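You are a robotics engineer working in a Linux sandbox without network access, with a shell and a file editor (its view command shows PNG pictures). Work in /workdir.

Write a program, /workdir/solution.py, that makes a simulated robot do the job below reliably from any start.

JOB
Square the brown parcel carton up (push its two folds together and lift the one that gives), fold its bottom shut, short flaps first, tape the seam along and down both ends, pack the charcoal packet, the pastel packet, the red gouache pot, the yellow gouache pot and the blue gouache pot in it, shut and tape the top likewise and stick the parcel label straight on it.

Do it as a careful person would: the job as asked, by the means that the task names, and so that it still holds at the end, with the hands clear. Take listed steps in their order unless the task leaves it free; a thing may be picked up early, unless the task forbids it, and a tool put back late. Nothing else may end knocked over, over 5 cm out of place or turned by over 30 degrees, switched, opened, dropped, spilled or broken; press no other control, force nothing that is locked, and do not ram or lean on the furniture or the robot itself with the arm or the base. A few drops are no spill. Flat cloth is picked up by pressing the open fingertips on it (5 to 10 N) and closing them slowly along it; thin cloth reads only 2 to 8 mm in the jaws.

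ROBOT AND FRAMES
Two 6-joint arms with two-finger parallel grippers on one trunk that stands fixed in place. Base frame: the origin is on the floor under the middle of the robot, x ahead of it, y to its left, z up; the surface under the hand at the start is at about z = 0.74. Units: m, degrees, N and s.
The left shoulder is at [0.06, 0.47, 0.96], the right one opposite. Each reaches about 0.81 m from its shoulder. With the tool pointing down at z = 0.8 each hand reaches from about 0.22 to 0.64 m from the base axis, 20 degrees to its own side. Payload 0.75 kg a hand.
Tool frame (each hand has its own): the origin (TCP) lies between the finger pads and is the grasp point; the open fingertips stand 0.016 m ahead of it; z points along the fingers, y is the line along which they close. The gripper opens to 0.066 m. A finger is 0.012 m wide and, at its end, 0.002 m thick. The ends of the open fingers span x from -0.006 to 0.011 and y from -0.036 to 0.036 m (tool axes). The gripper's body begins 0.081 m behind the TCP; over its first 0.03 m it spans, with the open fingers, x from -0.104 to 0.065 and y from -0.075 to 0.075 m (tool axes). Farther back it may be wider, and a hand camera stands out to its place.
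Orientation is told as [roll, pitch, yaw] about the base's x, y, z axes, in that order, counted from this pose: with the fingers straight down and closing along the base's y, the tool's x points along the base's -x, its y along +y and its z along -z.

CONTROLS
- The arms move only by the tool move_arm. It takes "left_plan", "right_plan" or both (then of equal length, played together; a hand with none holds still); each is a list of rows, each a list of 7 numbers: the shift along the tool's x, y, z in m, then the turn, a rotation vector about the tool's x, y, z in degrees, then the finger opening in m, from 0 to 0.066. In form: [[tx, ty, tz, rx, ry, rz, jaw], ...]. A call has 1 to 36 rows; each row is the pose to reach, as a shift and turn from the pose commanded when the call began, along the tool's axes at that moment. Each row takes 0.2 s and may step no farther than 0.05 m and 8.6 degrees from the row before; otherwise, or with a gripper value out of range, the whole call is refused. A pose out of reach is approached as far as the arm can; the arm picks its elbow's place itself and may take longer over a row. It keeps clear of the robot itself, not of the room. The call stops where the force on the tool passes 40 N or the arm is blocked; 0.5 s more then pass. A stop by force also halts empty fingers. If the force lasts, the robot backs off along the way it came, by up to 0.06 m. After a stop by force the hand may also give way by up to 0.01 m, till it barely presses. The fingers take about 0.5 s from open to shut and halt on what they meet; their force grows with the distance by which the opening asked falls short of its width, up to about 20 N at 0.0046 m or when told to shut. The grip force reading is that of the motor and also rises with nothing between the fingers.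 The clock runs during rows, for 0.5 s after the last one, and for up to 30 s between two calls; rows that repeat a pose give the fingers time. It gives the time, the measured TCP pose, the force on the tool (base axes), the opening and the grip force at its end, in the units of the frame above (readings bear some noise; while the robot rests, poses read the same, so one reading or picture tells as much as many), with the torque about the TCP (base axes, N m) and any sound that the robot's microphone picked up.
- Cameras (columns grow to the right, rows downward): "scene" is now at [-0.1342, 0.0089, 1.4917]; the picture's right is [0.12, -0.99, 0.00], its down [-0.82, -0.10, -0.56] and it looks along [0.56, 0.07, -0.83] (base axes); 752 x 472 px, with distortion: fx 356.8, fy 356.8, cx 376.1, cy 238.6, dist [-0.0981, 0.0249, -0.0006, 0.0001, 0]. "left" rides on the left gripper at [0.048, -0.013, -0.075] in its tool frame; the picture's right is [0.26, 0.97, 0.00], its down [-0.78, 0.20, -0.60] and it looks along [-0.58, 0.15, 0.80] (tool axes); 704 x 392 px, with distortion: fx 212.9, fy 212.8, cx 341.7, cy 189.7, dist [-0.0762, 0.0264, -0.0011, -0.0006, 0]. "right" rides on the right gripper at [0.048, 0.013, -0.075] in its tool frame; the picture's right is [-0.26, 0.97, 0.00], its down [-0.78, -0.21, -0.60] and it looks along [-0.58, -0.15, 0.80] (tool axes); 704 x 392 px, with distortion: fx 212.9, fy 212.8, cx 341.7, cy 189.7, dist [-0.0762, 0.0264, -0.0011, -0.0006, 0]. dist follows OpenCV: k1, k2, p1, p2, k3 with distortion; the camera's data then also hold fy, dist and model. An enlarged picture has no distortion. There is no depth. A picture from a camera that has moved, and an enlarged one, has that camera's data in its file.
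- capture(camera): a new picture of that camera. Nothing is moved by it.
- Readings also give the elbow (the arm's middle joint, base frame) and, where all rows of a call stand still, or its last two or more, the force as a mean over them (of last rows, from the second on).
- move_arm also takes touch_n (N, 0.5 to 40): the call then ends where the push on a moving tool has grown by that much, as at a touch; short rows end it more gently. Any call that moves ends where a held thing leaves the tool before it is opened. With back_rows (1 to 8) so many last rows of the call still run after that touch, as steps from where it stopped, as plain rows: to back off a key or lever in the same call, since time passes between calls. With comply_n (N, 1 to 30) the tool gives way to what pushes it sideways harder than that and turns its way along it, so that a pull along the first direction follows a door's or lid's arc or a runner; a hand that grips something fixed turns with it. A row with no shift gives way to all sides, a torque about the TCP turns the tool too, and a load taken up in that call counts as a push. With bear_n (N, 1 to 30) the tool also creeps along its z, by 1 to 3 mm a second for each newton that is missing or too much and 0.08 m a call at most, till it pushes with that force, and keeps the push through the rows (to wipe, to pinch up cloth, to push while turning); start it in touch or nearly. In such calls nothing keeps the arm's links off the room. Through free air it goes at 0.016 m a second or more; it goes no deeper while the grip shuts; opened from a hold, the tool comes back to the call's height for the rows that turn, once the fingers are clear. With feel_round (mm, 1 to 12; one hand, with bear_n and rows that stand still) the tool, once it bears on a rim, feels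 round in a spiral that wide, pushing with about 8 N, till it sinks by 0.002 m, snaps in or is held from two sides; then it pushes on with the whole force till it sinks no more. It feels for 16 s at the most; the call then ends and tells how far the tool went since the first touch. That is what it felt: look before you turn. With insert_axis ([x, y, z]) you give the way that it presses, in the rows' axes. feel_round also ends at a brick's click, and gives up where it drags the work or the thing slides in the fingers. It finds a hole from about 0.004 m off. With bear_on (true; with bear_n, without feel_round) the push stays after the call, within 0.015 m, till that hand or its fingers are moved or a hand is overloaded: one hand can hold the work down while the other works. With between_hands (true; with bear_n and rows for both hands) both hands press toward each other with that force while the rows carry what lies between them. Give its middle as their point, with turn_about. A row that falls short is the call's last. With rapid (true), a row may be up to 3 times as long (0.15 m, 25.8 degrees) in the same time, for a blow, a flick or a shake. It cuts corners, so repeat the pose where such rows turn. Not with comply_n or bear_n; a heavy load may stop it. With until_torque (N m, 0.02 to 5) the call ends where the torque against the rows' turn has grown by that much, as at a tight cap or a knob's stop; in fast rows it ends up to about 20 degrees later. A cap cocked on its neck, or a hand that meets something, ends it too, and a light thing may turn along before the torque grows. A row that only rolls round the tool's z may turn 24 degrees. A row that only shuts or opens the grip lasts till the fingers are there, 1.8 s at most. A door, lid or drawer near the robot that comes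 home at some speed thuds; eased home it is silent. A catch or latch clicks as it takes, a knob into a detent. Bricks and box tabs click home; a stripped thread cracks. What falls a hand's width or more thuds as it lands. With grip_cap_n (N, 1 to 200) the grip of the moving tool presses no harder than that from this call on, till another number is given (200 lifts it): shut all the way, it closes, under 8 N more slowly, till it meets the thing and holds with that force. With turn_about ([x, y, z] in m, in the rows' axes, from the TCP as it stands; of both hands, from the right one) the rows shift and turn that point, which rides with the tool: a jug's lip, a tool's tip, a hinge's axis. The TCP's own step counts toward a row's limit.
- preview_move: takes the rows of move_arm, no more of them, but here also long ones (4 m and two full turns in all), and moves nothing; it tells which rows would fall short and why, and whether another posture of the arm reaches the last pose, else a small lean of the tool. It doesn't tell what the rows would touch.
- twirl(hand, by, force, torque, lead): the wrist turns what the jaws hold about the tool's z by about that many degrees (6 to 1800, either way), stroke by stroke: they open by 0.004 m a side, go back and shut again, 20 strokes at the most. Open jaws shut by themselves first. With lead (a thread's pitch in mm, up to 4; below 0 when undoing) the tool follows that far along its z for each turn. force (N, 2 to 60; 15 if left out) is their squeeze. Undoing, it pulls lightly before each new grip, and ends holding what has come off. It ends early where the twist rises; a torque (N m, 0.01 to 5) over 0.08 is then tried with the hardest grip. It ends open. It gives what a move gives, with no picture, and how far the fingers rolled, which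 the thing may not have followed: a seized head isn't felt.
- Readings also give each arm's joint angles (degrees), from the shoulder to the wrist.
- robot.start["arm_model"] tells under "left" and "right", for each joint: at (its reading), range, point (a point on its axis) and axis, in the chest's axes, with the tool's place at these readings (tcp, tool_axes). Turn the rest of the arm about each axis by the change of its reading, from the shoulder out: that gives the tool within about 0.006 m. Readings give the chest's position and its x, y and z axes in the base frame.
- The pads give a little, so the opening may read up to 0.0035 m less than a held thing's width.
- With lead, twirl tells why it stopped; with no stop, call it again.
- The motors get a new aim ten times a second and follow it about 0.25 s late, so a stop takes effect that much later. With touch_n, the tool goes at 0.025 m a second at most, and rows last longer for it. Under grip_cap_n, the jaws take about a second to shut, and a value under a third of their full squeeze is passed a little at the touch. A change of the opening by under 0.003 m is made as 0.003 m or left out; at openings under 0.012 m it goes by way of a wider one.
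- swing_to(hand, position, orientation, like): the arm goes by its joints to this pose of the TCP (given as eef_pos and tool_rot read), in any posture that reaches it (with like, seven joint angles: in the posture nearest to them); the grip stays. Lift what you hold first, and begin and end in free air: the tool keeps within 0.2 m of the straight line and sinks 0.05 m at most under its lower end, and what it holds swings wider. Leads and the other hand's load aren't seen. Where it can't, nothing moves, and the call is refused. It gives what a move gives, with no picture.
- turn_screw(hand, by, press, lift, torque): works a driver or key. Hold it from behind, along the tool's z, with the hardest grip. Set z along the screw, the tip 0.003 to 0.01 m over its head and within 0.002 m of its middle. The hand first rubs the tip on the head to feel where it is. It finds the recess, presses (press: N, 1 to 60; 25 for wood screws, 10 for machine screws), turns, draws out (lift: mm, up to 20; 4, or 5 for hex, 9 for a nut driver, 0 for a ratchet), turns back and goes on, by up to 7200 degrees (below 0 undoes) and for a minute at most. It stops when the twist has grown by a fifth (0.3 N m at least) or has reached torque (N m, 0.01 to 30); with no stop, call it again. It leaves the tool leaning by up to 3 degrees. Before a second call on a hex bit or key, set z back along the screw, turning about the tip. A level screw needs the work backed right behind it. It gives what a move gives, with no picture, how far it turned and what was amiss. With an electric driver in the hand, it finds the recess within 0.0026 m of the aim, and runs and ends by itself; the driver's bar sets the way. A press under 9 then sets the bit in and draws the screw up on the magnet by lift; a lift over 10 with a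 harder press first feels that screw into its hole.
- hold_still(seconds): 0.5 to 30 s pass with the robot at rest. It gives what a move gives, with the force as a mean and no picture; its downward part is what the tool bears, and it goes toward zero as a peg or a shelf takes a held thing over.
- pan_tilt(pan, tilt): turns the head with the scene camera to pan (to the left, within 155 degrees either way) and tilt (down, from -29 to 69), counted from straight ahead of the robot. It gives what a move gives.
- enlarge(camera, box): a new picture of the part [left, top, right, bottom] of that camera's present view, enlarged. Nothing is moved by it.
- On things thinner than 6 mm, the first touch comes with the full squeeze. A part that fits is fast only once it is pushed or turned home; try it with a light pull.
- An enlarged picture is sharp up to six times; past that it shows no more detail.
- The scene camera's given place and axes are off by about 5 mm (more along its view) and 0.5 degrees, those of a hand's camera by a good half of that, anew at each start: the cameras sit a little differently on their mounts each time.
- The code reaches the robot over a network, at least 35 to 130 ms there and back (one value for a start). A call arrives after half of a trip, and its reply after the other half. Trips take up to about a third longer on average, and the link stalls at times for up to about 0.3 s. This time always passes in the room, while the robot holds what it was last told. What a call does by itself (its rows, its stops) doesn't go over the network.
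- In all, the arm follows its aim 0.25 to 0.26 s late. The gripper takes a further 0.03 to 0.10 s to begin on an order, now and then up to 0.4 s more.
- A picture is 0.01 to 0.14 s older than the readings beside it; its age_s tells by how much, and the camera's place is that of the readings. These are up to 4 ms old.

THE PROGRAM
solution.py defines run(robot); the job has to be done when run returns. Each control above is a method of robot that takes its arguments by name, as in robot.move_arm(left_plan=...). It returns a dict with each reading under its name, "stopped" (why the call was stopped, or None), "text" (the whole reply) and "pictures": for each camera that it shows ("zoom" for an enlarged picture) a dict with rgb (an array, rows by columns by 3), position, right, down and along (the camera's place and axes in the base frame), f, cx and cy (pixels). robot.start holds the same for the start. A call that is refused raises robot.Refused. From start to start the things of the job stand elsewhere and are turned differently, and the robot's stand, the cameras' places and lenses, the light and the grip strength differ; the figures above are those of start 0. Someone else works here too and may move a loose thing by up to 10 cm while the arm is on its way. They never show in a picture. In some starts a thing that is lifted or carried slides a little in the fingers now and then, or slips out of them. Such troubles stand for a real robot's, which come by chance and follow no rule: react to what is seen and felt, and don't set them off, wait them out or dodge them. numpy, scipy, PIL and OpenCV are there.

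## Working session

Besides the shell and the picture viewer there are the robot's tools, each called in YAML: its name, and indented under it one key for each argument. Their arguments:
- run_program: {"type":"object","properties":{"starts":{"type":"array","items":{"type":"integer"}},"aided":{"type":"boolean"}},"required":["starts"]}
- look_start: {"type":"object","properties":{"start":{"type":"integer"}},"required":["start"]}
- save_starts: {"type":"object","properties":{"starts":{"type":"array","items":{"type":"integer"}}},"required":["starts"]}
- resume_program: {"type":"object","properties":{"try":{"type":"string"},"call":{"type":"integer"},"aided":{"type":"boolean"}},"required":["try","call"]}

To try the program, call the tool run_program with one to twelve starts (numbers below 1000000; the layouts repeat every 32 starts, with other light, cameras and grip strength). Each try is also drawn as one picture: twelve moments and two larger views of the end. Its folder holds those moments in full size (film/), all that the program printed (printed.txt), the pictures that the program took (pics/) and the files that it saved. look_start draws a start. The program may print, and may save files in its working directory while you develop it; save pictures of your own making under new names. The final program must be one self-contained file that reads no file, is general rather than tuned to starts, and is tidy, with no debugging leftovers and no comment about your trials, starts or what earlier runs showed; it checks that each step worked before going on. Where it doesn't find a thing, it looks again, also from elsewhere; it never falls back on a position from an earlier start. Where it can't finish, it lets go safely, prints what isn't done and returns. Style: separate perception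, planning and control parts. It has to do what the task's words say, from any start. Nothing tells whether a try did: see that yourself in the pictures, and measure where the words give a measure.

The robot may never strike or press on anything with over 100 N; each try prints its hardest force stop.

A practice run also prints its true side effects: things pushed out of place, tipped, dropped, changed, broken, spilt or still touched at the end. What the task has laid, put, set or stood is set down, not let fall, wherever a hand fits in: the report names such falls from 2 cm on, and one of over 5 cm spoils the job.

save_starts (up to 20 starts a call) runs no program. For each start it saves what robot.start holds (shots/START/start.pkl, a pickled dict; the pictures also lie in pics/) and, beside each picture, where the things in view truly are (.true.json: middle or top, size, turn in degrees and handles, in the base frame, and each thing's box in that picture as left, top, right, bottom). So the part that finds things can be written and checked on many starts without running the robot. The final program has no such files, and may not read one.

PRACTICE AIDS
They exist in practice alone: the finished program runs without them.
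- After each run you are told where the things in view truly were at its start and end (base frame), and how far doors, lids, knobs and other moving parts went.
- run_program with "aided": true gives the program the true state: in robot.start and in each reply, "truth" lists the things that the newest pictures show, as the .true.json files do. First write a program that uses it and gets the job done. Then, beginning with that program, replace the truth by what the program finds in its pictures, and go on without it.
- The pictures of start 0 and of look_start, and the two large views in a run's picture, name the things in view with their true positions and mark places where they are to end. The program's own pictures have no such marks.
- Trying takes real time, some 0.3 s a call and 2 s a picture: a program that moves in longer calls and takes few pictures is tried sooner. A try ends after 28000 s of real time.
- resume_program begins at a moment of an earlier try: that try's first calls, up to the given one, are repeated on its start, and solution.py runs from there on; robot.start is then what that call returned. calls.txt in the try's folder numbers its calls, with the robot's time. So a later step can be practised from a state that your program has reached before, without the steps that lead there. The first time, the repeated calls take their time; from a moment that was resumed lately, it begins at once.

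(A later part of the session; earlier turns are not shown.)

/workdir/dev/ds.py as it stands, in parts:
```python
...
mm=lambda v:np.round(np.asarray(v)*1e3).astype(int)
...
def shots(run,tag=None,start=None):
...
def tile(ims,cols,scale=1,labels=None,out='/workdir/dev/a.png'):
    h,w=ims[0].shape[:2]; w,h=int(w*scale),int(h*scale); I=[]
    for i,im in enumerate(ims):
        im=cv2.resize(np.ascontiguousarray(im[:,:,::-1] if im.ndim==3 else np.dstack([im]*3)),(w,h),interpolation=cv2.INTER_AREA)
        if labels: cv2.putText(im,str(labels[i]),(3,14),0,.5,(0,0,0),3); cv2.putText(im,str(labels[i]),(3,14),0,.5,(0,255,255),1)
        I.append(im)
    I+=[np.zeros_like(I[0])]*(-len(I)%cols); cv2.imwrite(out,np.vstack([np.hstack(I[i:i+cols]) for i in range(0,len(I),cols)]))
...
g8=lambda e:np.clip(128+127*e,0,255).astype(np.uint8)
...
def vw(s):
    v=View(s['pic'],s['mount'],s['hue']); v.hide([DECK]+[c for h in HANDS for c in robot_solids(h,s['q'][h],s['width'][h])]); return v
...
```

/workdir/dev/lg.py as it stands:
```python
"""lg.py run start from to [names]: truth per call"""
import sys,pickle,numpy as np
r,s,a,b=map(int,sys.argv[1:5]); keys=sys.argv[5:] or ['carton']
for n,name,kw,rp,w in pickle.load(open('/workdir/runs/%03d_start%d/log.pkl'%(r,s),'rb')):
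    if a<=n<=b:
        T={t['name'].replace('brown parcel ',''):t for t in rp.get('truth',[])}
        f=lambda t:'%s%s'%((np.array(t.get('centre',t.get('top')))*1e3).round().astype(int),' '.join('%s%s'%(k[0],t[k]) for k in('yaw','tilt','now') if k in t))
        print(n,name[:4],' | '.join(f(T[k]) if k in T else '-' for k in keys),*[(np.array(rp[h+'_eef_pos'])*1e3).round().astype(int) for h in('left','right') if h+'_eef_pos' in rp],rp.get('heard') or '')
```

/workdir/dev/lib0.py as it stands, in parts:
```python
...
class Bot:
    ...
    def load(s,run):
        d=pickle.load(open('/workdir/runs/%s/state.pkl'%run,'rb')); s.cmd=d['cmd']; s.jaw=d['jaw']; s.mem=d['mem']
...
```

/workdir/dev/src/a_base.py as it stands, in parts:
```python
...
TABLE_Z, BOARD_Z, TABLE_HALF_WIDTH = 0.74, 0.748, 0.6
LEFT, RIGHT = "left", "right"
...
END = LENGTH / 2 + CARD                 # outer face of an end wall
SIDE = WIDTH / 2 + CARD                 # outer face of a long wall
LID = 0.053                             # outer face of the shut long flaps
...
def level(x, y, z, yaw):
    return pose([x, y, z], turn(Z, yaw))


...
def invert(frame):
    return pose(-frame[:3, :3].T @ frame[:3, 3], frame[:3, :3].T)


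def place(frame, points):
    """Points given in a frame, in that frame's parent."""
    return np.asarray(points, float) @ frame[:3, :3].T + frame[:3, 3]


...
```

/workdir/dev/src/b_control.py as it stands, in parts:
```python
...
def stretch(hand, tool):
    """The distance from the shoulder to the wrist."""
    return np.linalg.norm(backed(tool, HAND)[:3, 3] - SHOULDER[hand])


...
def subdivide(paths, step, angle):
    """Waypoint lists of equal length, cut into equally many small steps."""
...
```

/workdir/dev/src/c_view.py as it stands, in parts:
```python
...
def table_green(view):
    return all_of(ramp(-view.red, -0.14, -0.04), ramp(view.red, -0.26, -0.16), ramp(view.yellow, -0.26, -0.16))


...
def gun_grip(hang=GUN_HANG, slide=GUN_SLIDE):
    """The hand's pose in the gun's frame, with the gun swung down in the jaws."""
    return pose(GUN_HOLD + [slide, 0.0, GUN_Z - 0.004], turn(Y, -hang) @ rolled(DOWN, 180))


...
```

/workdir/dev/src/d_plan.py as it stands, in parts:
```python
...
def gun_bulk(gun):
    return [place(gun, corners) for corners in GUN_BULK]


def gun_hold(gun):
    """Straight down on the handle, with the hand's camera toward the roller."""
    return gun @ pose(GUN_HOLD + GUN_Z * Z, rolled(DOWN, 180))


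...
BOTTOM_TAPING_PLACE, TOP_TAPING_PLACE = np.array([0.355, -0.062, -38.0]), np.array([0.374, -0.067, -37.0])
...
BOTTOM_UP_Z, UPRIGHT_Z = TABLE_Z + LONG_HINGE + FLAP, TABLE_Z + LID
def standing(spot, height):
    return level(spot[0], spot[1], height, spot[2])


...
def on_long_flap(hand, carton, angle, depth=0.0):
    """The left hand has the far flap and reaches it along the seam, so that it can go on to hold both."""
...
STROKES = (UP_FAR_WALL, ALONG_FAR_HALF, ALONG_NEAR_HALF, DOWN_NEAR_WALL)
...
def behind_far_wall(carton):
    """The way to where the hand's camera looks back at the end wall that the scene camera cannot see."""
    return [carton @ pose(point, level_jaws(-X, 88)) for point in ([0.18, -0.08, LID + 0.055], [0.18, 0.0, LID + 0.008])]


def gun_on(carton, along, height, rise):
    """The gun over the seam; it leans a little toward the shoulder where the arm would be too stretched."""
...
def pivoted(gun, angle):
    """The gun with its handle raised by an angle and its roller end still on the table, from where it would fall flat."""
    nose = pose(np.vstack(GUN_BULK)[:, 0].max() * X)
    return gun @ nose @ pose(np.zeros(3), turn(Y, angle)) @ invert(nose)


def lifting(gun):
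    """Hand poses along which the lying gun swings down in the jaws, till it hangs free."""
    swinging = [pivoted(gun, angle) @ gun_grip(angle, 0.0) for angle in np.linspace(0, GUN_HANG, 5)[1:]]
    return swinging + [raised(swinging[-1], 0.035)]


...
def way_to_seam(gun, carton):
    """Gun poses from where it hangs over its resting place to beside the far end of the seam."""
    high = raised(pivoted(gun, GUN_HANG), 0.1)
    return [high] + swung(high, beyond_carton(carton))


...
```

View /workdir/runs/068_start40/film.png

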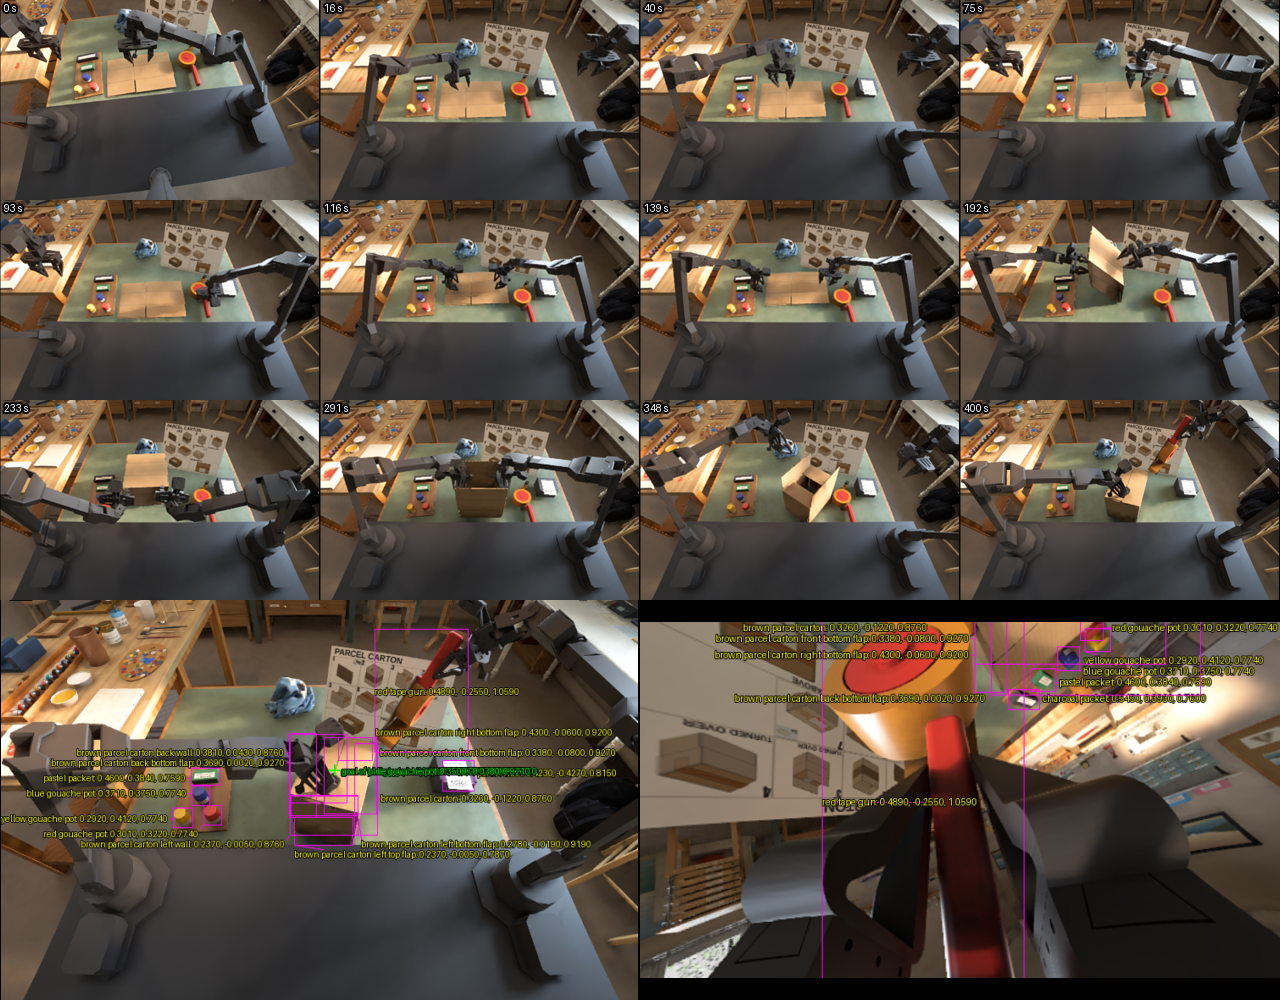

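```bash
cd /workdir; grep -h 'gun at' runs/06[78]_start*/out.txt | awk '{print $7,$8,$9,$10,$11,$12}' | sort | uniq -c | sort -k4 | cut -c1-60; python3 dev/lg.py 068 43 279 284 'red tape gun' | cut -c1-200; sed -n 1,200p dev/src/a_base.py | grep -n -i -A12 'GUN_\|def gun_grip' | head -70; cat dev/ds.py | head -30
```

```text
      1 y7 rest [ 345 -270 740]
      1 y6 rest [ 345 -275 740]
      1 y7 rest [ 345 -275 740]
      2 y8 rest [ 345 -275 740]
      1 y9 rest [ 345 -285 740]
      2 y8 rest [ 345 -285 740]
      4 y7 rest [ 345 -285 740]
      1 y6 rest [ 345 -290 740]
      2 y7 rest [ 345 -290 740]
      1 y7 rest [ 345 -300 740]
      1 y8 rest [ 345 -300 740]
      1 y0 rest [ 345 -305 740]
      1 y11 rest [ 345 -305 740]
      1 y7 rest [ 345 -305 740]
      1 y8 rest [ 345 -305 740]
      1 y9 rest [ 345 -305 740]
      3 y-1 rest [ 345 -305 740]
      3 y3 rest [ 345 -305 740]
      4 y17 rest [ 345 -305 740]
      6 y1 rest [ 345 -305 740]
     11 y2 rest [ 345 -305 740]
279 move [ 502 -290 1071]y149.0 t92 [363  -4 945] [ 509 -280 1135] 
280 enla [ 502 -291 1071]y149.0 t92 
281 move [ 431 -307  985]y-5.0 t46 [363  -4 945] [ 378 -323 1018] 
282 move [ 376 -339  769]y15.0 t0 [363  -4 945] [ 331 -321  877] 
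283 move [ 376 -339  769]y15.0 t0 [363  -4 945] [ 331 -321  877] 
284 move [ 376 -339  769]y15.0 t0 [363  -4 945] [ 332 -321  879] 
38:GUN_Z = 0.029
39:GUN_ROLLER = np.array([0.1415, -0.0505, 0.0])
40:ROLLER = GUN_ROLLER + [0.0, 0.0, GUN_Z]
41:GUN_ROLL = np.array([0.036, 0.0085, 0.0])
42:GUN_HOLD = np.array([-0.050, -0.0155, -0.006])
43:GUN_MASS, GUN_WEIGHT_AT = 0.58, np.array([0.02, 0.0, GUN_Z])
44:GUN_HANG, GUN_SLIDE = 50, -0.005  # how it swings down and slides in a light grip, till its handle rests on the hand
45-ROLLER_RADIUS, ROLL_RADIUS, HANDLE_WIDTH = 0.012, 0.054, 0.022
46-
47-# Label frame: origin in its middle, x from the end that is pinched to the free one.
48-LABEL_LENGTH, LABEL_WIDTH, LABEL_Z = 0.114, 0.076, 0.075
49-LABEL_FREE = 0.101                # what stands out of the jaws
50-LABEL_BEND, LABEL_DROOP = 45, 11  # the slope of its held end, and by how much the rest hangs down from that
51-
52-
53-class Trouble(Exception):
54-    """A step cannot be carried out."""
55-
56-
import sys,glob,pickle,cv2,numpy as np,os
sys.dont_write_bytecode=True
for f in sorted(glob.glob('/workdir/dev/src/*.py')): exec(compile(open(f).read(),f,'exec'))
np.set_printoptions(precision=3,suppress=True,linewidth=200)
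mm=lambda v:np.round(np.asarray(v)*1e3).astype(int)
def folders(run): return sorted(glob.glob('/workdir/runs/%03d_*'%run),key=lambda d:int(d.split('start')[-1]))
def shots(run,tag=None,start=None):
    out=[]
    for d in folders(run):
        st=int(d.split('start')[-1])
        if start is not None and st not in np.atleast_1d(start) or not os.path.exists(d+'/shots.pkl'): continue
        for s in pickle.load(open(d+'/shots.pkl','rb')):
            if tag is None or s['tag'].startswith(tag):
                s['pic']['rgb']=cv2.imdecode(s['pic']['rgb'],1); s['start']=st; s['run']=run; out.append(s)
    return out
def tile(ims,cols,scale=1,labels=None,out='/workdir/dev/a.png'):
    h,w=ims[0].shape[:2]; w,h=int(w*scale),int(h*scale); I=[]
    for i,im in enumerate(ims):
        im=cv2.resize(np.ascontiguousarray(im[:,:,::-1] if im.ndim==3 else np.dstack([im]*3)),(w,h),interpolation=cv2.INTER_AREA)
        if labels: cv2.putText(im,str(labels[i]),(3,14),0,.5,(0,0,0),3); cv2.putText(im,str(labels[i]),(3,14),0,.5,(0,255,255),1)
        I.append(im)
    I+=[np.zeros_like(I[0])]*(-len(I)%cols); cv2.imwrite(out,np.vstack([np.hstack(I[i:i+cols]) for i in range(0,len(I),cols)]))
def sheet(S,cols,scale): tile([s['pic']['rgb'] for s in S],cols,scale,['%d %s %d'%(s['start'],s['tag'],s['n']) for s in S])
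def proj(c,P):
    P=np.atleast_2d(P)-c['position']; z=P@c['along']; x=P@c['right']/z; y=P@c['down']/z
    k1,k2,p1,p2,k3=c.get('dist',[0]*5); r=x*x+y*y; g=1+k1*r+k2*r*r
    return np.column_stack([c['f']*(x*g+2*p1*x*y+p2*(r+2*x*x))+c['cx'],c.get('fy',c['f'])*(y*g+p1*(r+2*y*y)+2*p2*x*y)+c['cy']])
def onz(c,uv,z):
    uv=np.atleast_2d(np.asarray(uv,float)); K=np.array([[c['f'],0,c['cx']],[0,c.get('fy',c['f']),c['cy']],[0,0,1]])
    n=cv2.undistortPointsIter(uv.reshape(-1,1,2),K,np.asarray(c.get('dist',np.zeros(5)),float),None,None,(3,40,1e-8)).reshape(-1,2)
```

```bash
cd /workdir/dev; cat > t_clear.py <<'E'
from ds import *
def boxgap(carton,pts,bottom):
    p=place(invert(carton),pts); lo=np.array([-END,-SIDE,TABLE_Z-carton[2,3]]); hi=np.array([END,SIDE,LID])
    d=np.maximum(np.maximum(lo-p,p-hi),0); return np.linalg.norm(d,axis=1).min()
def path(gun,carton,hang=50,slide=-.005):
    hands=lifting(gun)+[f@gun_grip() for f in way_to_seam(gun,carton)]
    hands=subdivide({RIGHT:[gun_hold(gun)]+hands},.01,3)[RIGHT]
    return hands
for name,spot,z in(('bottom',BOTTOM_TAPING_PLACE,BOTTOM_UP_Z),('top',TOP_TAPING_PLACE,UPRIGHT_Z)):
  for gy,yaw,sh in((-.305,0,0),(-.27,6,.02),(-.27,6,.035)):
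    gun=level(.345,gy,TABLE_Z,yaw); carton=standing(spot+[-.005,sh-.008,0],z)
    L=[pivoted(gun,a) for a in np.linspace(0,50,8)]
    g1=min(boxgap(carton,np.vstack(gun_bulk(f)),0) for f in L)
    r=[]
    for hang,slide in((43,-.002),(50,-.005),(57,-.01),(68,-.016)):
        W=[f@gun_grip()@invert(gun_grip(hang,slide)) for f in way_to_seam(gun,carton)]
        r.append(mm([boxgap(carton,np.vstack(gun_bulk(f)),0) for f in W]))
    print(name,gy,sh,'lift',mm(g1),*r,sep='\n   ')
print('stretch')
for name,spot,z in(('bottom',BOTTOM_TAPING_PLACE,BOTTOM_UP_Z),('top',TOP_TAPING_PLACE,UPRIGHT_Z)):
  for sh in(0,.01,.02,.03,.04):
    carton=standing(spot+[-.005,sh-.008,0],z); o=[]
    for s in STROKES:
        w=list(s.coming)+[np.array(x)+s.deepest*.7*np.array(s.pressing) for x in s.rolling]+list(s.leaving)
        o.append(max(stretch(RIGHT,gun_on(carton,*x)@gun_grip()) for x in w))
    o.append(max(stretch(RIGHT,on_long_flap(RIGHT,carton,a)) for a in(-46,-10,30,60,90)))
    o.append(max(stretch(RIGHT,x) for x in behind_far_wall(carton)))
    print(name,sh,mm(o))
E
python3 t_clear.py; grep -n -B1 -A22 'class Room' src/c_view.py; grep -n -A16 'def room' src/c_view.py
```

```text
bottom
   -0.305
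   0
   lift
   26
   [45 63 87 92 93 73 53 34 20]
   [39 53 75 78 73 54 36 24 17]
   [33 42 61 63 52 35 24 16 16]
   [27 23 37 37 17  7  3  9  8]
bottom
   -0.27
   0.02
   lift
   6
   [29 48 72 81 82 64 46 31 20]
   [22 36 58 67 63 46 32 21 17]
   [13 24 43 52 42 28 18 14 16]
   [ 6  4 19 24  7  0  0  6  8]
bottom
   -0.27
   0.035
   lift
   21
   [37 54 77 86 88 69 50 32 20]
   [30 43 64 72 68 50 34 22 17]
   [25 31 49 57 47 32 21 15 16]
   [21 12 25 31 12  2  0  7  8]
top
   -0.305
   0
   lift
   22
   [ 90 102 112 109  92  73  54  36  20]
   [77 86 95 87 70 50 35 25 17]
   [64 70 77 64 46 29 22 18 16]
   [49 45 49 27  7  2  6 14  8]
top
   -0.27
   0.02
   lift
   1
   [ 79  90 101  96  81  64  48  33  20]
   [65 75 84 74 58 42 31 23 17]
   [51 59 65 51 34 23 17 16 16]
   [36 35 31 15  0  0  4 12  8]
top
   -0.27
   0.035
   lift
   14
   [ 84  95 105 102  87  69  51  34  20]
   [70 79 88 80 64 46 33 24 17]
   [57 63 71 58 40 26 19 17 16]
   [44 39 41 21  2  0  5 13  8]
stretch
bottom 0 [574 541 546 578 380 551]
bottom 0.01 [574 545 554 587 386 556]
bottom 0.02 [574 549 561 597 393 562]
bottom 0.03 [574 553 569 606 400 567]
bottom 0.04 [574 557 574 615 407 573]
top 0 [556 507 493 574 369 547]
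top 0.01 [557 511 501 574 375 552]
top 0.02 [559 515 510 574 382 557]
top 0.03 [561 519 518 574 388 563]
top 0.04 [563 523 526 581 395 568]
365-
366:class Room:
367-    """How far places on the table are from anything that is not bare table."""
368-    CELL, CORNER = 0.004, np.array([0.15, -0.6])
369-
370-    def __init__(self, view, leaving):
371-        rows, columns = np.indices((160, 300))
372-        grid = np.dstack([self.CORNER + self.CELL * np.dstack([rows, columns]), np.full(rows.shape, TABLE_Z)])
373-        gone = view.mask(leaving, 6) > 0
374-        taken = view.sample(((table_green(view) < 0) & view.seen & ~gone).astype(float), grid) > 0.5
375-        taken = cv2.morphologyEx(taken.astype(np.uint8), cv2.MORPH_OPEN, np.ones((3, 3), np.uint8))
376-        self.distance = self.CELL * (cv2.distanceTransform(1 - taken, cv2.DIST_L2, 5)
377-                                     - cv2.distanceTransform(taken, cv2.DIST_L2, 5))
378-
379-    def around(self, points):
380-        """The least distance of the points; below zero where they are in something."""
381-        cells = (points[:, :2] - self.CORNER) / self.CELL
382-        return map_coordinates(self.distance, cells.T, order=1, mode="nearest").min()
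383-
384-
385-# ======================================================================================
386-# Perception: the robot itself
387-# ======================================================================================
388-
564:    def room(self, leaving):
565-        """The free room on the table once the given solids have left it."""
566-        return Room(self.look(np.array([0.42, 0.0, TABLE_Z]), 0.33), leaving)
567-
568-    def learn_backdrop(self, carton):
569-        """Notes what looks like card beside the carton, which has the given solids."""
570-        view = self.look(np.array([0.5, 0.0, TABLE_Z]), 0.6)
571-        alike = cv2.dilate((card(view) > -0.5).astype(np.uint8), np.ones((3, 3), np.uint8))
572-        self.backdrop = view, (alike > view.mask(carton, 6)).astype(np.float32)
573-
574-    def carton(self, *expected, wider=0.0, behind=()):
575-        """The carton as it is seen, in the likeliest of the given states, or None if none fits about there."""
576-        view = self.look(expected[0].frame[:3, 3], 0.3 + wider / 2)
577-        whole, alike = self.backdrop
578-        table = view.on_level(np.dstack(np.indices(view.seen.shape)[::-1]), TABLE_Z)
579-        view.seen &= (whole.sample(alike, table) < 0.5) & (view.mask(behind, 6) == 0)
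580-        evidence = view.only_seen(card(view))
```

```bash
cd /workdir/dev; cat > t_feed.py <<'E'
from ds import *
import json
for s in range(16):
    f=glob.glob('/workdir/shots/%d/**/*scene*.true.json'%s,recursive=True)
    T=json.load(open(f[0])); T=T if isinstance(T,list) else T.get('things',T)
    T={t['name']:t for t in T}
    if s==0: print({k:{a:b for a,b in v.items() if a!='box'} for k,v in T.items() if 'label' in k or 'feed' in k or 'gun' in k})
    print(s,*['%s %s y%s'%(k[-6:],mm(v.get('centre',v.get('top'))[:2]),v.get('yaw')) for k,v in T.items() if 'label' in k or 'feed' in k or 'gun' in k])
E
python3 t_feed.py; grep -n 'LABEL *=\|^GUN *=' -A12 src/c_view.py | head -60
```

```text
{'parcel label': {'name': 'parcel label', 'centre': [0.384, -0.462, 0.815], 'size': [0.076, 0.114, 0.0], 'yaw': -90.0, 'tilt': 0, 'foot_top_z': [0.814, 0.816]}}
0  label [ 384 -462] y-90.0
1  label [ 460 -404] y-91.0 pe gun [ 376 -222] y3.0
2  label [ 467 -474] y-85.0 pe gun [ 405 -262] y-9.0
3  label [ 424 -480] y-74.0 feeder [ 449 -473] y-74.0 pe gun [ 353 -305] y6.0
4  label [ 382 -424] y-89.0 feeder [ 408 -424] y-89.0 pe gun [ 331 -230] y5.0
5  label [ 418 -401] y-92.0
6  label [ 413 -478] y-77.0
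7  label [ 448 -425] y-88.0
8  label [ 423 -427] y-94.0
9  label [ 481 -475] y-80.0
10  label [ 424 -427] y-71.0
11  label [ 379 -482] y-71.0
12  label [ 467 -471] y-90.0
13  label [ 480 -470] y-72.0
14  label [ 381 -469] y-97.0
15  label [ 418 -487] y-74.0
229:GUN = Thing("tape gun", (block((-0.153, -0.033), (-0.0255, -0.0055), (0.014, 0.044)), drum(0.036, 0.0085, 0.037, (0.054,))),
230-            red, TABLE_Z, range(-180, 180, 5))
231:LABEL = Thing("label", (block((-LABEL_LENGTH / 2, LABEL_LENGTH / 2), (-LABEL_WIDTH / 2, LABEL_WIDTH / 2), (0,)),),
232-              white, TABLE_Z + LABEL_Z, range(-90, 90, 5))
233-
234-
235-GUN_COLOURED = (GUN.solids[0], drum(*GUN_ROLL[:2], ROLL_RADIUS, (0.006, 0.054)),
236-                np.vstack([drum(*GUN_ROLLER[:2], ROLLER_RADIUS + 0.001, (0.006, 0.054)), block((0.075,), (0.045,), (0.006, 0.054))]))
237-
238-
239-def gun_grip(hang=GUN_HANG, slide=GUN_SLIDE):
240-    """The hand's pose in the gun's frame, with the gun swung down in the jaws."""
241-    return pose(GUN_HOLD + [slide, 0.0, GUN_Z - 0.004], turn(Y, -hang) @ rolled(DOWN, 180))
242-
243-
```

```bash
cd /workdir/dev; cat > t_room.py <<'E'
from ds import *
S=[s for s in shots(68,start=[40,1,38,15]) ]
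for st in (40,1):
    print([(s['tag'],s['n']) for s in S if s['start']==st][:24])
E
python3 t_room.py; grep -n -A12 '^def table_green' src/c_view.py; sed -n 30,60p ds.py
```

```text
[('learn_table_hue', 8), ('sight_fingertips', 10), ('sight_fingertips', 12), ('sight_fingertips', 14), ('sight_fingertips', 16), ('sight_fingertips', 18), ('sight_fingertips', 20), ('sight_fingertips', 22), ('sight_fingertips', 24), ('sight_fingertips', 27), ('sight_fingertips', 29), ('sight_fingertips', 31), ('sight_fingertips', 33), ('sight_fingertips', 35), ('sight_fingertips', 37), ('sight_fingertips', 39), ('sight_fingertips', 41), ('spot', 43), ('room', 44), ('spot', 47), ('spot', 54), ('spot', 56), ('learn_backdrop', 57), ('room', 58)]
[('learn_table_hue', 8), ('sight_fingertips', 10), ('sight_fingertips', 12), ('sight_fingertips', 14), ('sight_fingertips', 16), ('sight_fingertips', 18), ('sight_fingertips', 20), ('sight_fingertips', 22), ('sight_fingertips', 24), ('sight_fingertips', 27), ('sight_fingertips', 29), ('sight_fingertips', 31), ('sight_fingertips', 33), ('sight_fingertips', 35), ('sight_fingertips', 37), ('sight_fingertips', 39), ('sight_fingertips', 41), ('spot', 43), ('room', 44), ('spot', 47), ('spot', 54), ('spot', 56), ('learn_backdrop', 57), ('room', 58)]
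72:def table_green(view):
73-    return all_of(ramp(-view.red, -0.14, -0.04), ramp(view.red, -0.26, -0.16), ramp(view.yellow, -0.26, -0.16))
74-
75-
76-def brown(view):
77-    return all_of(ramp(view.red, 0.11, 0.21), ramp(view.yellow - view.red, -0.48, -0.36),
78-                  ramp(-view.yellow, -0.46, -0.36), ramp(view.yellow, -0.12, -0.02))
79-
80-
81-def card(view):
82-    """Brown, or greyer where the table's light falls on it. The orange of tape speaks neither for nor against it."""
83-    greyer = all_of(ramp(view.red - 0.3 * view.yellow, 0.05, 0.11), ramp(view.yellow - view.red, -0.48, -0.36),
84-                    ramp(-view.yellow, -0.46, -0.36), ramp(view.yellow, -0.1, -0.02))
    n=cv2.undistortPointsIter(uv.reshape(-1,1,2),K,np.asarray(c.get('dist',np.zeros(5)),float),None,None,(3,40,1e-8)).reshape(-1,2)
    d=n[:,:1]*c['right']+n[:,1:]*c['down']+c['along']; return c['position']+d*((z-c['position'][2])/d[:,2:])
def cuboid(t):
    s=np.array(t['size'])/2; return place(level(*t['centre'],t['yaw']),np.array(list(itertools.product(*[(-x,x) for x in s]))))
def nudged(c,v):
    R=Rotation.from_rotvec(v[3:]).as_matrix(); return {**c,'position':c['position']+v[:3],**{k:R@c[k] for k in('right','down','along')}}
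def truecam(S):
    """camera correction from truth boxes"""
    obs=[]
    for s in S:
        H,W=s['pic']['rgb'].shape[:2]
        for n,t in s['now'].items():
            if 'box' in t and n in('charcoal packet','pastel packet','parcel label','parcel goods board','label feeder') and min(t['box'][:2])>2 and t['box'][2]<W-3 and t['box'][3]<H-3: obs.append((s['pic'],cuboid(t),np.array(t['box']),n))
    def res(v):
        o=[]
        for c,P,b,n in obs: p=proj(nudged(c,v),P); o.append(np.r_[p.min(0),p.max(0)]-b)
        return np.r_[np.ravel(o),v[:3]/.01,v[3:]/.02]
    r=least_squares(res,np.zeros(6),loss='cauchy',x_scale=.005); return r.x,r.fun[:-6].reshape(-1,4),[o[3] for o in obs]
def hue(st,run):
    v=View(shots(run,'flat',st)[0]['pic']); P=np.array([[x,y,.74] for x in np.arange(.55,.66,.02) for y in np.arange(-.05,.25,.02)])
    return np.median(v.sample(v.red,P)),np.median(v.sample(v.yellow,P))
g8=lambda e:np.clip(128+127*e,0,255).astype(np.uint8)
def draw(im,v,solids,c=(0,255,255)):
    for s in solids: cv2.polylines(im,[cv2.convexHull(v.project(s).round().astype(np.int32))],True,c,1)
    return im
def vw(s):
    v=View(s['pic'],s['mount'],s['hue']); v.hide([DECK]+[c for h in HANDS for c in robot_solids(h,s['q'][h],s['width'][h])]); return v
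def grey8(e): return np.clip(128+127*e,0,255).astype(np.uint8)
```

```bash
cd /workdir/dev; cat > t_room.py <<'E'
from ds import *
ims=[]
for st in (40,1,38):
    s=[s for s in shots(68,'room',st)][0]; v=vw(s)
    H,W=s['pic']['rgb'].shape[:2]
    crop=lambda im:im[H//5:H*4//5,W//2:]
    ims+=[crop(s['pic']['rgb']),crop(np.dstack([g8(table_green(v))]*3))]
tile(ims,2,1.0)
E
python3 t_room.py
```

```text
(no output)
```

View /workdir/dev/a.png

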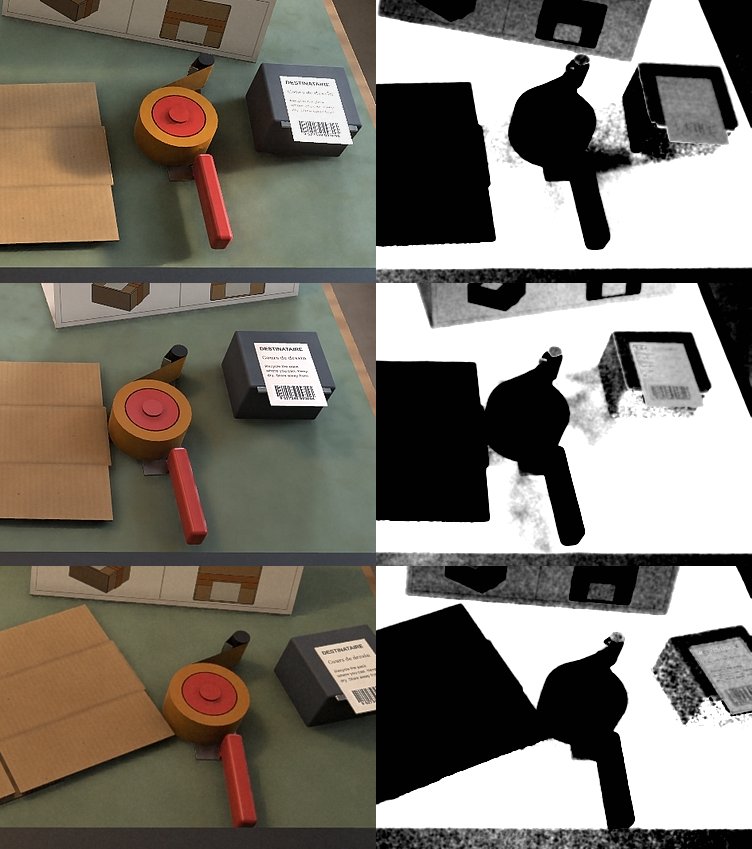

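```bash
cd /workdir; for d in runs/068_start*; do echo -n "${d##*_} "; grep -h 'gun at' $d/out.txt | sed 's/   gun at//; s/red tape gun.*//; s/ 740//g' | head -3 | tr '\n' '|'; echo; done; sed -n 470,600p dev/src/c_view.py
```

```text
start1  [ 347 -282 ] y7 rest [ 345 -285 ] y6 | [ 357 -280 ] y8 rest [ 345 -285 ] y6 |
start15  [ 347 -302 ] y1 rest [ 345 -305 ] y0 | [ 353 -302 ] y2 rest [ 345 -305 ] y0 |
start32  [ 347 -300 ] y2 rest [ 345 -305 ] y0 | [ 360 -302 ] y3 rest [ 345 -305 ] y0 |
start35  [ 346 -303 ] y1 rest [ 345 -305 ] y0 | [ 345 -302 ] y2 rest [ 345 -305 ] y0 |
start38  [ 345 -302 ] y1 rest [ 345 -305 ] y0 | [ 343 -302 ] y2 rest [ 345 -305 ] y0 |
start40  [ 343 -268 ] y7 rest [ 345 -270 ] y6 |
start41  [ 348 -301 ] y-1 rest [ 345 -305 ] y0 | [ 350 -297 ] y2 rest [ 345 -305 ] y0 |
start42  [ 345 -299 ] y11 rest [ 345 -305 ] y6 | [ 352 -300 ] y9 rest [ 345 -305 ] y6 |
start43  [ 346 -301 ] y2 rest [ 345 -305 ] y0 | [ 344 -308 ] y1 rest [ 345 -305 ] y0 | [ 378 -338 ] y17 rest [ 345 -305 ] y0 |
start44  [ 344 -298 ] y7 rest [ 345 -300 ] y6 | [ 349 -296 ] y8 rest [ 345 -300 ] y6 |
        """Returns the typical misfit that is left."""
        result = least_squares(self._misfits, np.zeros(18), loss="soft_l1")
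        self.mount, self.offset = self._unpack(result.x)
        return 0.0008 * np.median(np.abs(result.fun[:-18]))


# ======================================================================================
# Perception: looking
# ======================================================================================

HEAD_TILT = 56


class Eyes:
    """Takes the pictures, and finds things in them."""

    def __init__(self, arms):
        self.arms = arms
        self.calibration = Calibration()
        self.table_hue = (0.0, 0.0)
        self.lens = None
        self.backdrop = None

    def turn_head(self, pan):
        self.arms.call("pan_tilt", pan=pan, tilt=HEAD_TILT)
        self.lens = self.arms.call("capture", camera="scene")["pictures"]["scene"]

    def look(self, point, radius):
        """An enlarged picture that shows at least so much on every side of a point."""
        whole = View(self.lens)
        flat = (whole.project(point) - whole.centre) / whole.focal
        pixel = whole.centre + whole.focal * flat * (1 + self.lens.get("dist", [0])[0] * min(flat @ flat, 1.5))
        size = np.array(whole.light.shape[::-1])
        half = size * min(radius * whole.scale(point) / size[1], 0.5)
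        pixel = np.clip(pixel, half, size - half)
        reply = self.arms.call("enlarge", camera="scene", box=np.r_[pixel - half, pixel + half].astype(int).tolist())
        view = View(reply["pictures"]["zoom"], self.calibration.mount, self.table_hue)
        view.hide([DECK] + [corners for hand in HANDS
                            for corners in robot_solids(hand, self.arms.joints(hand), self.arms.width(hand))])
        return view

    def look_from(self, hand):
        """The middle of what a hand's camera sees."""
        picture = self.arms.call("enlarge", camera=hand, box=[140, 80, 560, 314])["pictures"]["zoom"]
        tool, told = self.arms.measured(hand), View(picture).told
        view = View(picture, invert(told) @ tool @ invert(self.arms.told(hand)[0]) @ told, self.table_hue)
        view.seen &= view.mask([place(tool, finger(side, self.arms.width(hand), 0.06, 0.002)) for side in (-1, 1)]) == 0
        keep('hand', picture, self.arms, mount=invert(told) @ view.camera, hue=self.table_hue)
        return view

    def learn_table_hue(self):
        self.table_hue = (0.0, 0.0)
        view = self.look(np.array([0.65, 0.15, TABLE_Z]), 0.25)
        spots = block(np.linspace(0.55, 0.85, 30), np.linspace(-0.05, 0.4, 30), (TABLE_Z,))
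        self.table_hue = tuple(np.median(view.sample(hue, spots)) for hue in (view.red, view.yellow))

    def sight_fingertips(self, hand):
        tool = self.arms.measured(hand)
        view = self.look(tool[:3, 3], 0.08)
        found = find_fingertips(view, tool, self.arms.width(hand))
        self.calibration.sightings += [(hand, self.arms.told(hand), point, view.told, (pixel - view.centre) / view.focal)
                                       for point, pixel in found]
        return len(found)

    def update_calibration(self):
        misfit = self.calibration.solve()
        for hand in HANDS:
            self.arms.set_offset(hand, self.calibration.offset[hand])
        return misfit

    def spot(self, thing, near, reach):
        """One look for a thing within a distance of a place."""
        centre = np.array([near[0], near[1], thing.foot])
        return locate(self.look(centre, reach + 0.55 * thing.size.max()), thing, near, reach)

    def insist(self, name, attempt):
        """What an attempt to see something gives. Failing a first look it looks wider, then from other places."""
        found = attempt(0.0)
        if found is None:
            for hand in self.arms.free_hands():
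                self.arms.park(hand)
            found = attempt(0.1)
        for pan in (25, -25):
            if found is None:
                self.turn_head(pan)
                found = attempt(0.2)
                self.turn_head(0)
        if found is None:
            raise Trouble(f"the {name} is not to be seen")
        return found

    def find(self, thing, near, reach=0.11):
        return self.insist(thing.name, lambda wider: self.spot(thing, near, reach + wider))

    def room(self, leaving):
        """The free room on the table once the given solids have left it."""
        return Room(self.look(np.array([0.42, 0.0, TABLE_Z]), 0.33), leaving)

    def learn_backdrop(self, carton):
        """Notes what looks like card beside the carton, which has the given solids."""
        view = self.look(np.array([0.5, 0.0, TABLE_Z]), 0.6)
        alike = cv2.dilate((card(view) > -0.5).astype(np.uint8), np.ones((3, 3), np.uint8))
        self.backdrop = view, (alike > view.mask(carton, 6)).astype(np.float32)

    def carton(self, *expected, wider=0.0, behind=()):
        """The carton as it is seen, in the likeliest of the given states, or None if none fits about there."""
        view = self.look(expected[0].frame[:3, 3], 0.3 + wider / 2)
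        whole, alike = self.backdrop
        table = view.on_level(np.dstack(np.indices(view.seen.shape)[::-1]), TABLE_Z)
        view.seen &= (whole.sample(alike, table) < 0.5) & (view.mask(behind, 6) == 0)
        evidence = view.only_seen(card(view))
        found = max((state.fitted(view, evidence) for state in expected),
                    key=lambda state: taken_in(view, evidence, state.solids()))
        shown, for_it, against_it = agreement(view, evidence, found.solids())
        print('   seen', type(found).__name__, mm(found.frame[:2, 3]), round(yaw_of(found.frame)), np.round(getattr(found, 'angle', None) or found.long), round(shown, 2), round(for_it, 2), round(against_it, 2), '| true', truebox())
        return found if shown > 0.3 and for_it > 0.45 and against_it < 0.27 else None

    def find_carton(self, *expected):
        return self.insist("carton", lambda wider: self.carton(*expected, wider=wider))

    def held_gun(self, before, doubt):
        """The hang and slide of the gun in the right hand, sought within a doubt of the earlier ones; None if not seen."""
        tool = self.arms.measured(RIGHT)
        view = self.look(place(tool @ invert(gun_grip()), GUN_ROLL + 0.02 * X), 0.17)
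        evidence = view.only_seen(np.maximum(red(view), orange(view)))

        def solids(guess):
            return [place(tool @ invert(gun_grip(*guess)), corners) for corners in GUN_COLOURED]

        found = refine(view, evidence, solids, before, doubt)
        shown, for_it, _ = agreement(view, evidence, solids(found))
```

```bash
cd /workdir; for s in 42 44; do grep -B7 -A6 'not in the jaws' runs/068_start$s/out.txt | cut -c1-200; echo; done; grep -B6 -A6 'no posture' runs/068_start1/out.txt | cut -c1-200
```

```text
[335] set l p[366  95 773] e[0 0 3] w44
    in box [-52   1   9] y -2 t 8 | told [-48   1   8] box [356  42] -97
    in box [-53   0   7] y -2 t 0 | told [-61  -1 199] box [356  42] -97
== s9 @337 t=738.7
   seen Carton [359  50] -98 [-28. -25.] 1.0 0.94 0.04 | true in [356  42 748] y-97.0
pastel packet found [458 381 748] y-87 true pastel packet [536 359 759] y-87.0 t0
[349] grip l p[456 381 769] e[-2  0 -2] w0
  !! TROUBLE 349 the pastel packet is not in the jaws
   seen Carton [359  50] -98 [-28. -26.] 1.0 0.94 0.04 | true in [356  42 748] y-97.0
pastel packet found [536 362 748] y-87 true pastel packet [536 359 759] y-87.0 t0
[363] grip l p[536 362 770] e[ 0  0 -1] w44
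[375] set l p[353   5 772] e[-1  0  4] w44
    in box [41  0  8] y -1 t 7 | told [49 -1  9] box [356  42] -97
    in box [42  0  7] y -2 t 0 | told [-60  -1 200] box [356  42] -97

[331] set l p[362  95 773] e[0 0 3] w44
    in box [-49  -3   9] y -1 t 7 | told [-48   1   8] box [357  46] -99
    in box [-50  -3   7] y -1 t 0 | told [-60  -1 202] box [357  46] -99
== s9 @333 t=741.4
   seen Carton [354  50] -100 [-25. -29.] 1.0 0.9 0.03 | true in [357  46 748] y-99.0
pastel packet found [394 433 748] y61 true pastel packet [334 443 759] y61.0 t0
[345] grip l p[396 433 771] e[1 0 0] w0
  !! TROUBLE 345 the pastel packet is not in the jaws
   seen Carton [354  50] -100 [-25. -29.] 1.0 0.9 0.04 | true in [357  46 748] y-99.0
pastel packet found [329 444 748] y60 true pastel packet [334 443 759] y61.0 t0
[359] grip l p[329 446 770] e[-1  2 -1] w44
[373] set l p[349   4 770] e[ 2 -2  6] w44
    in box [46 -2  9] y 0 t 7 | told [50  3  7] box [357  46] -99
    in box [46 -2  7] y -1 t 0 | told [-60   1 202] box [357  46] -99

[357] grip l p[556 463 789] e[ 0  0 -1] w41
[363] set l p[414  45 786] e[2 0 3] w41
    in box [-5 56  4] y -78 t 0 | told [ 0 54  4] box [360  50] -99
    in box [-5 56  4] y -78 t 0 | told [-59  -1 202] box [360  50] -99
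== s11 @365 t=796.3
   seen Carton [361  54] -100 [-27. -27.] 1.0 0.89 0.08 | true in [360  50 748] y-99.0
  !! TROUBLE 370 the left hand has no posture for [0.58 0.38 0.99]
   seen Carton [361  54] -100 [-27. -27.] 1.0 0.89 0.08 | true in [360  50 748] y-99.0
yellow gouache pot found [575 375 748] y0 true yellow gouache pot [575 374 774] y102.0 t0
[379] grip l p[574 375 776] e[ 0  0 -3] w41
[391] set l p[309  62 774] e[-1  0  2] w40
    in box [ -5 -49   4] y -76 t 1 | told [  1 -53   3] box [360  50] -99
    in box [ -6 -50   4] y -76 t 0 | told [-63   1 202] box [360  50] -99
```

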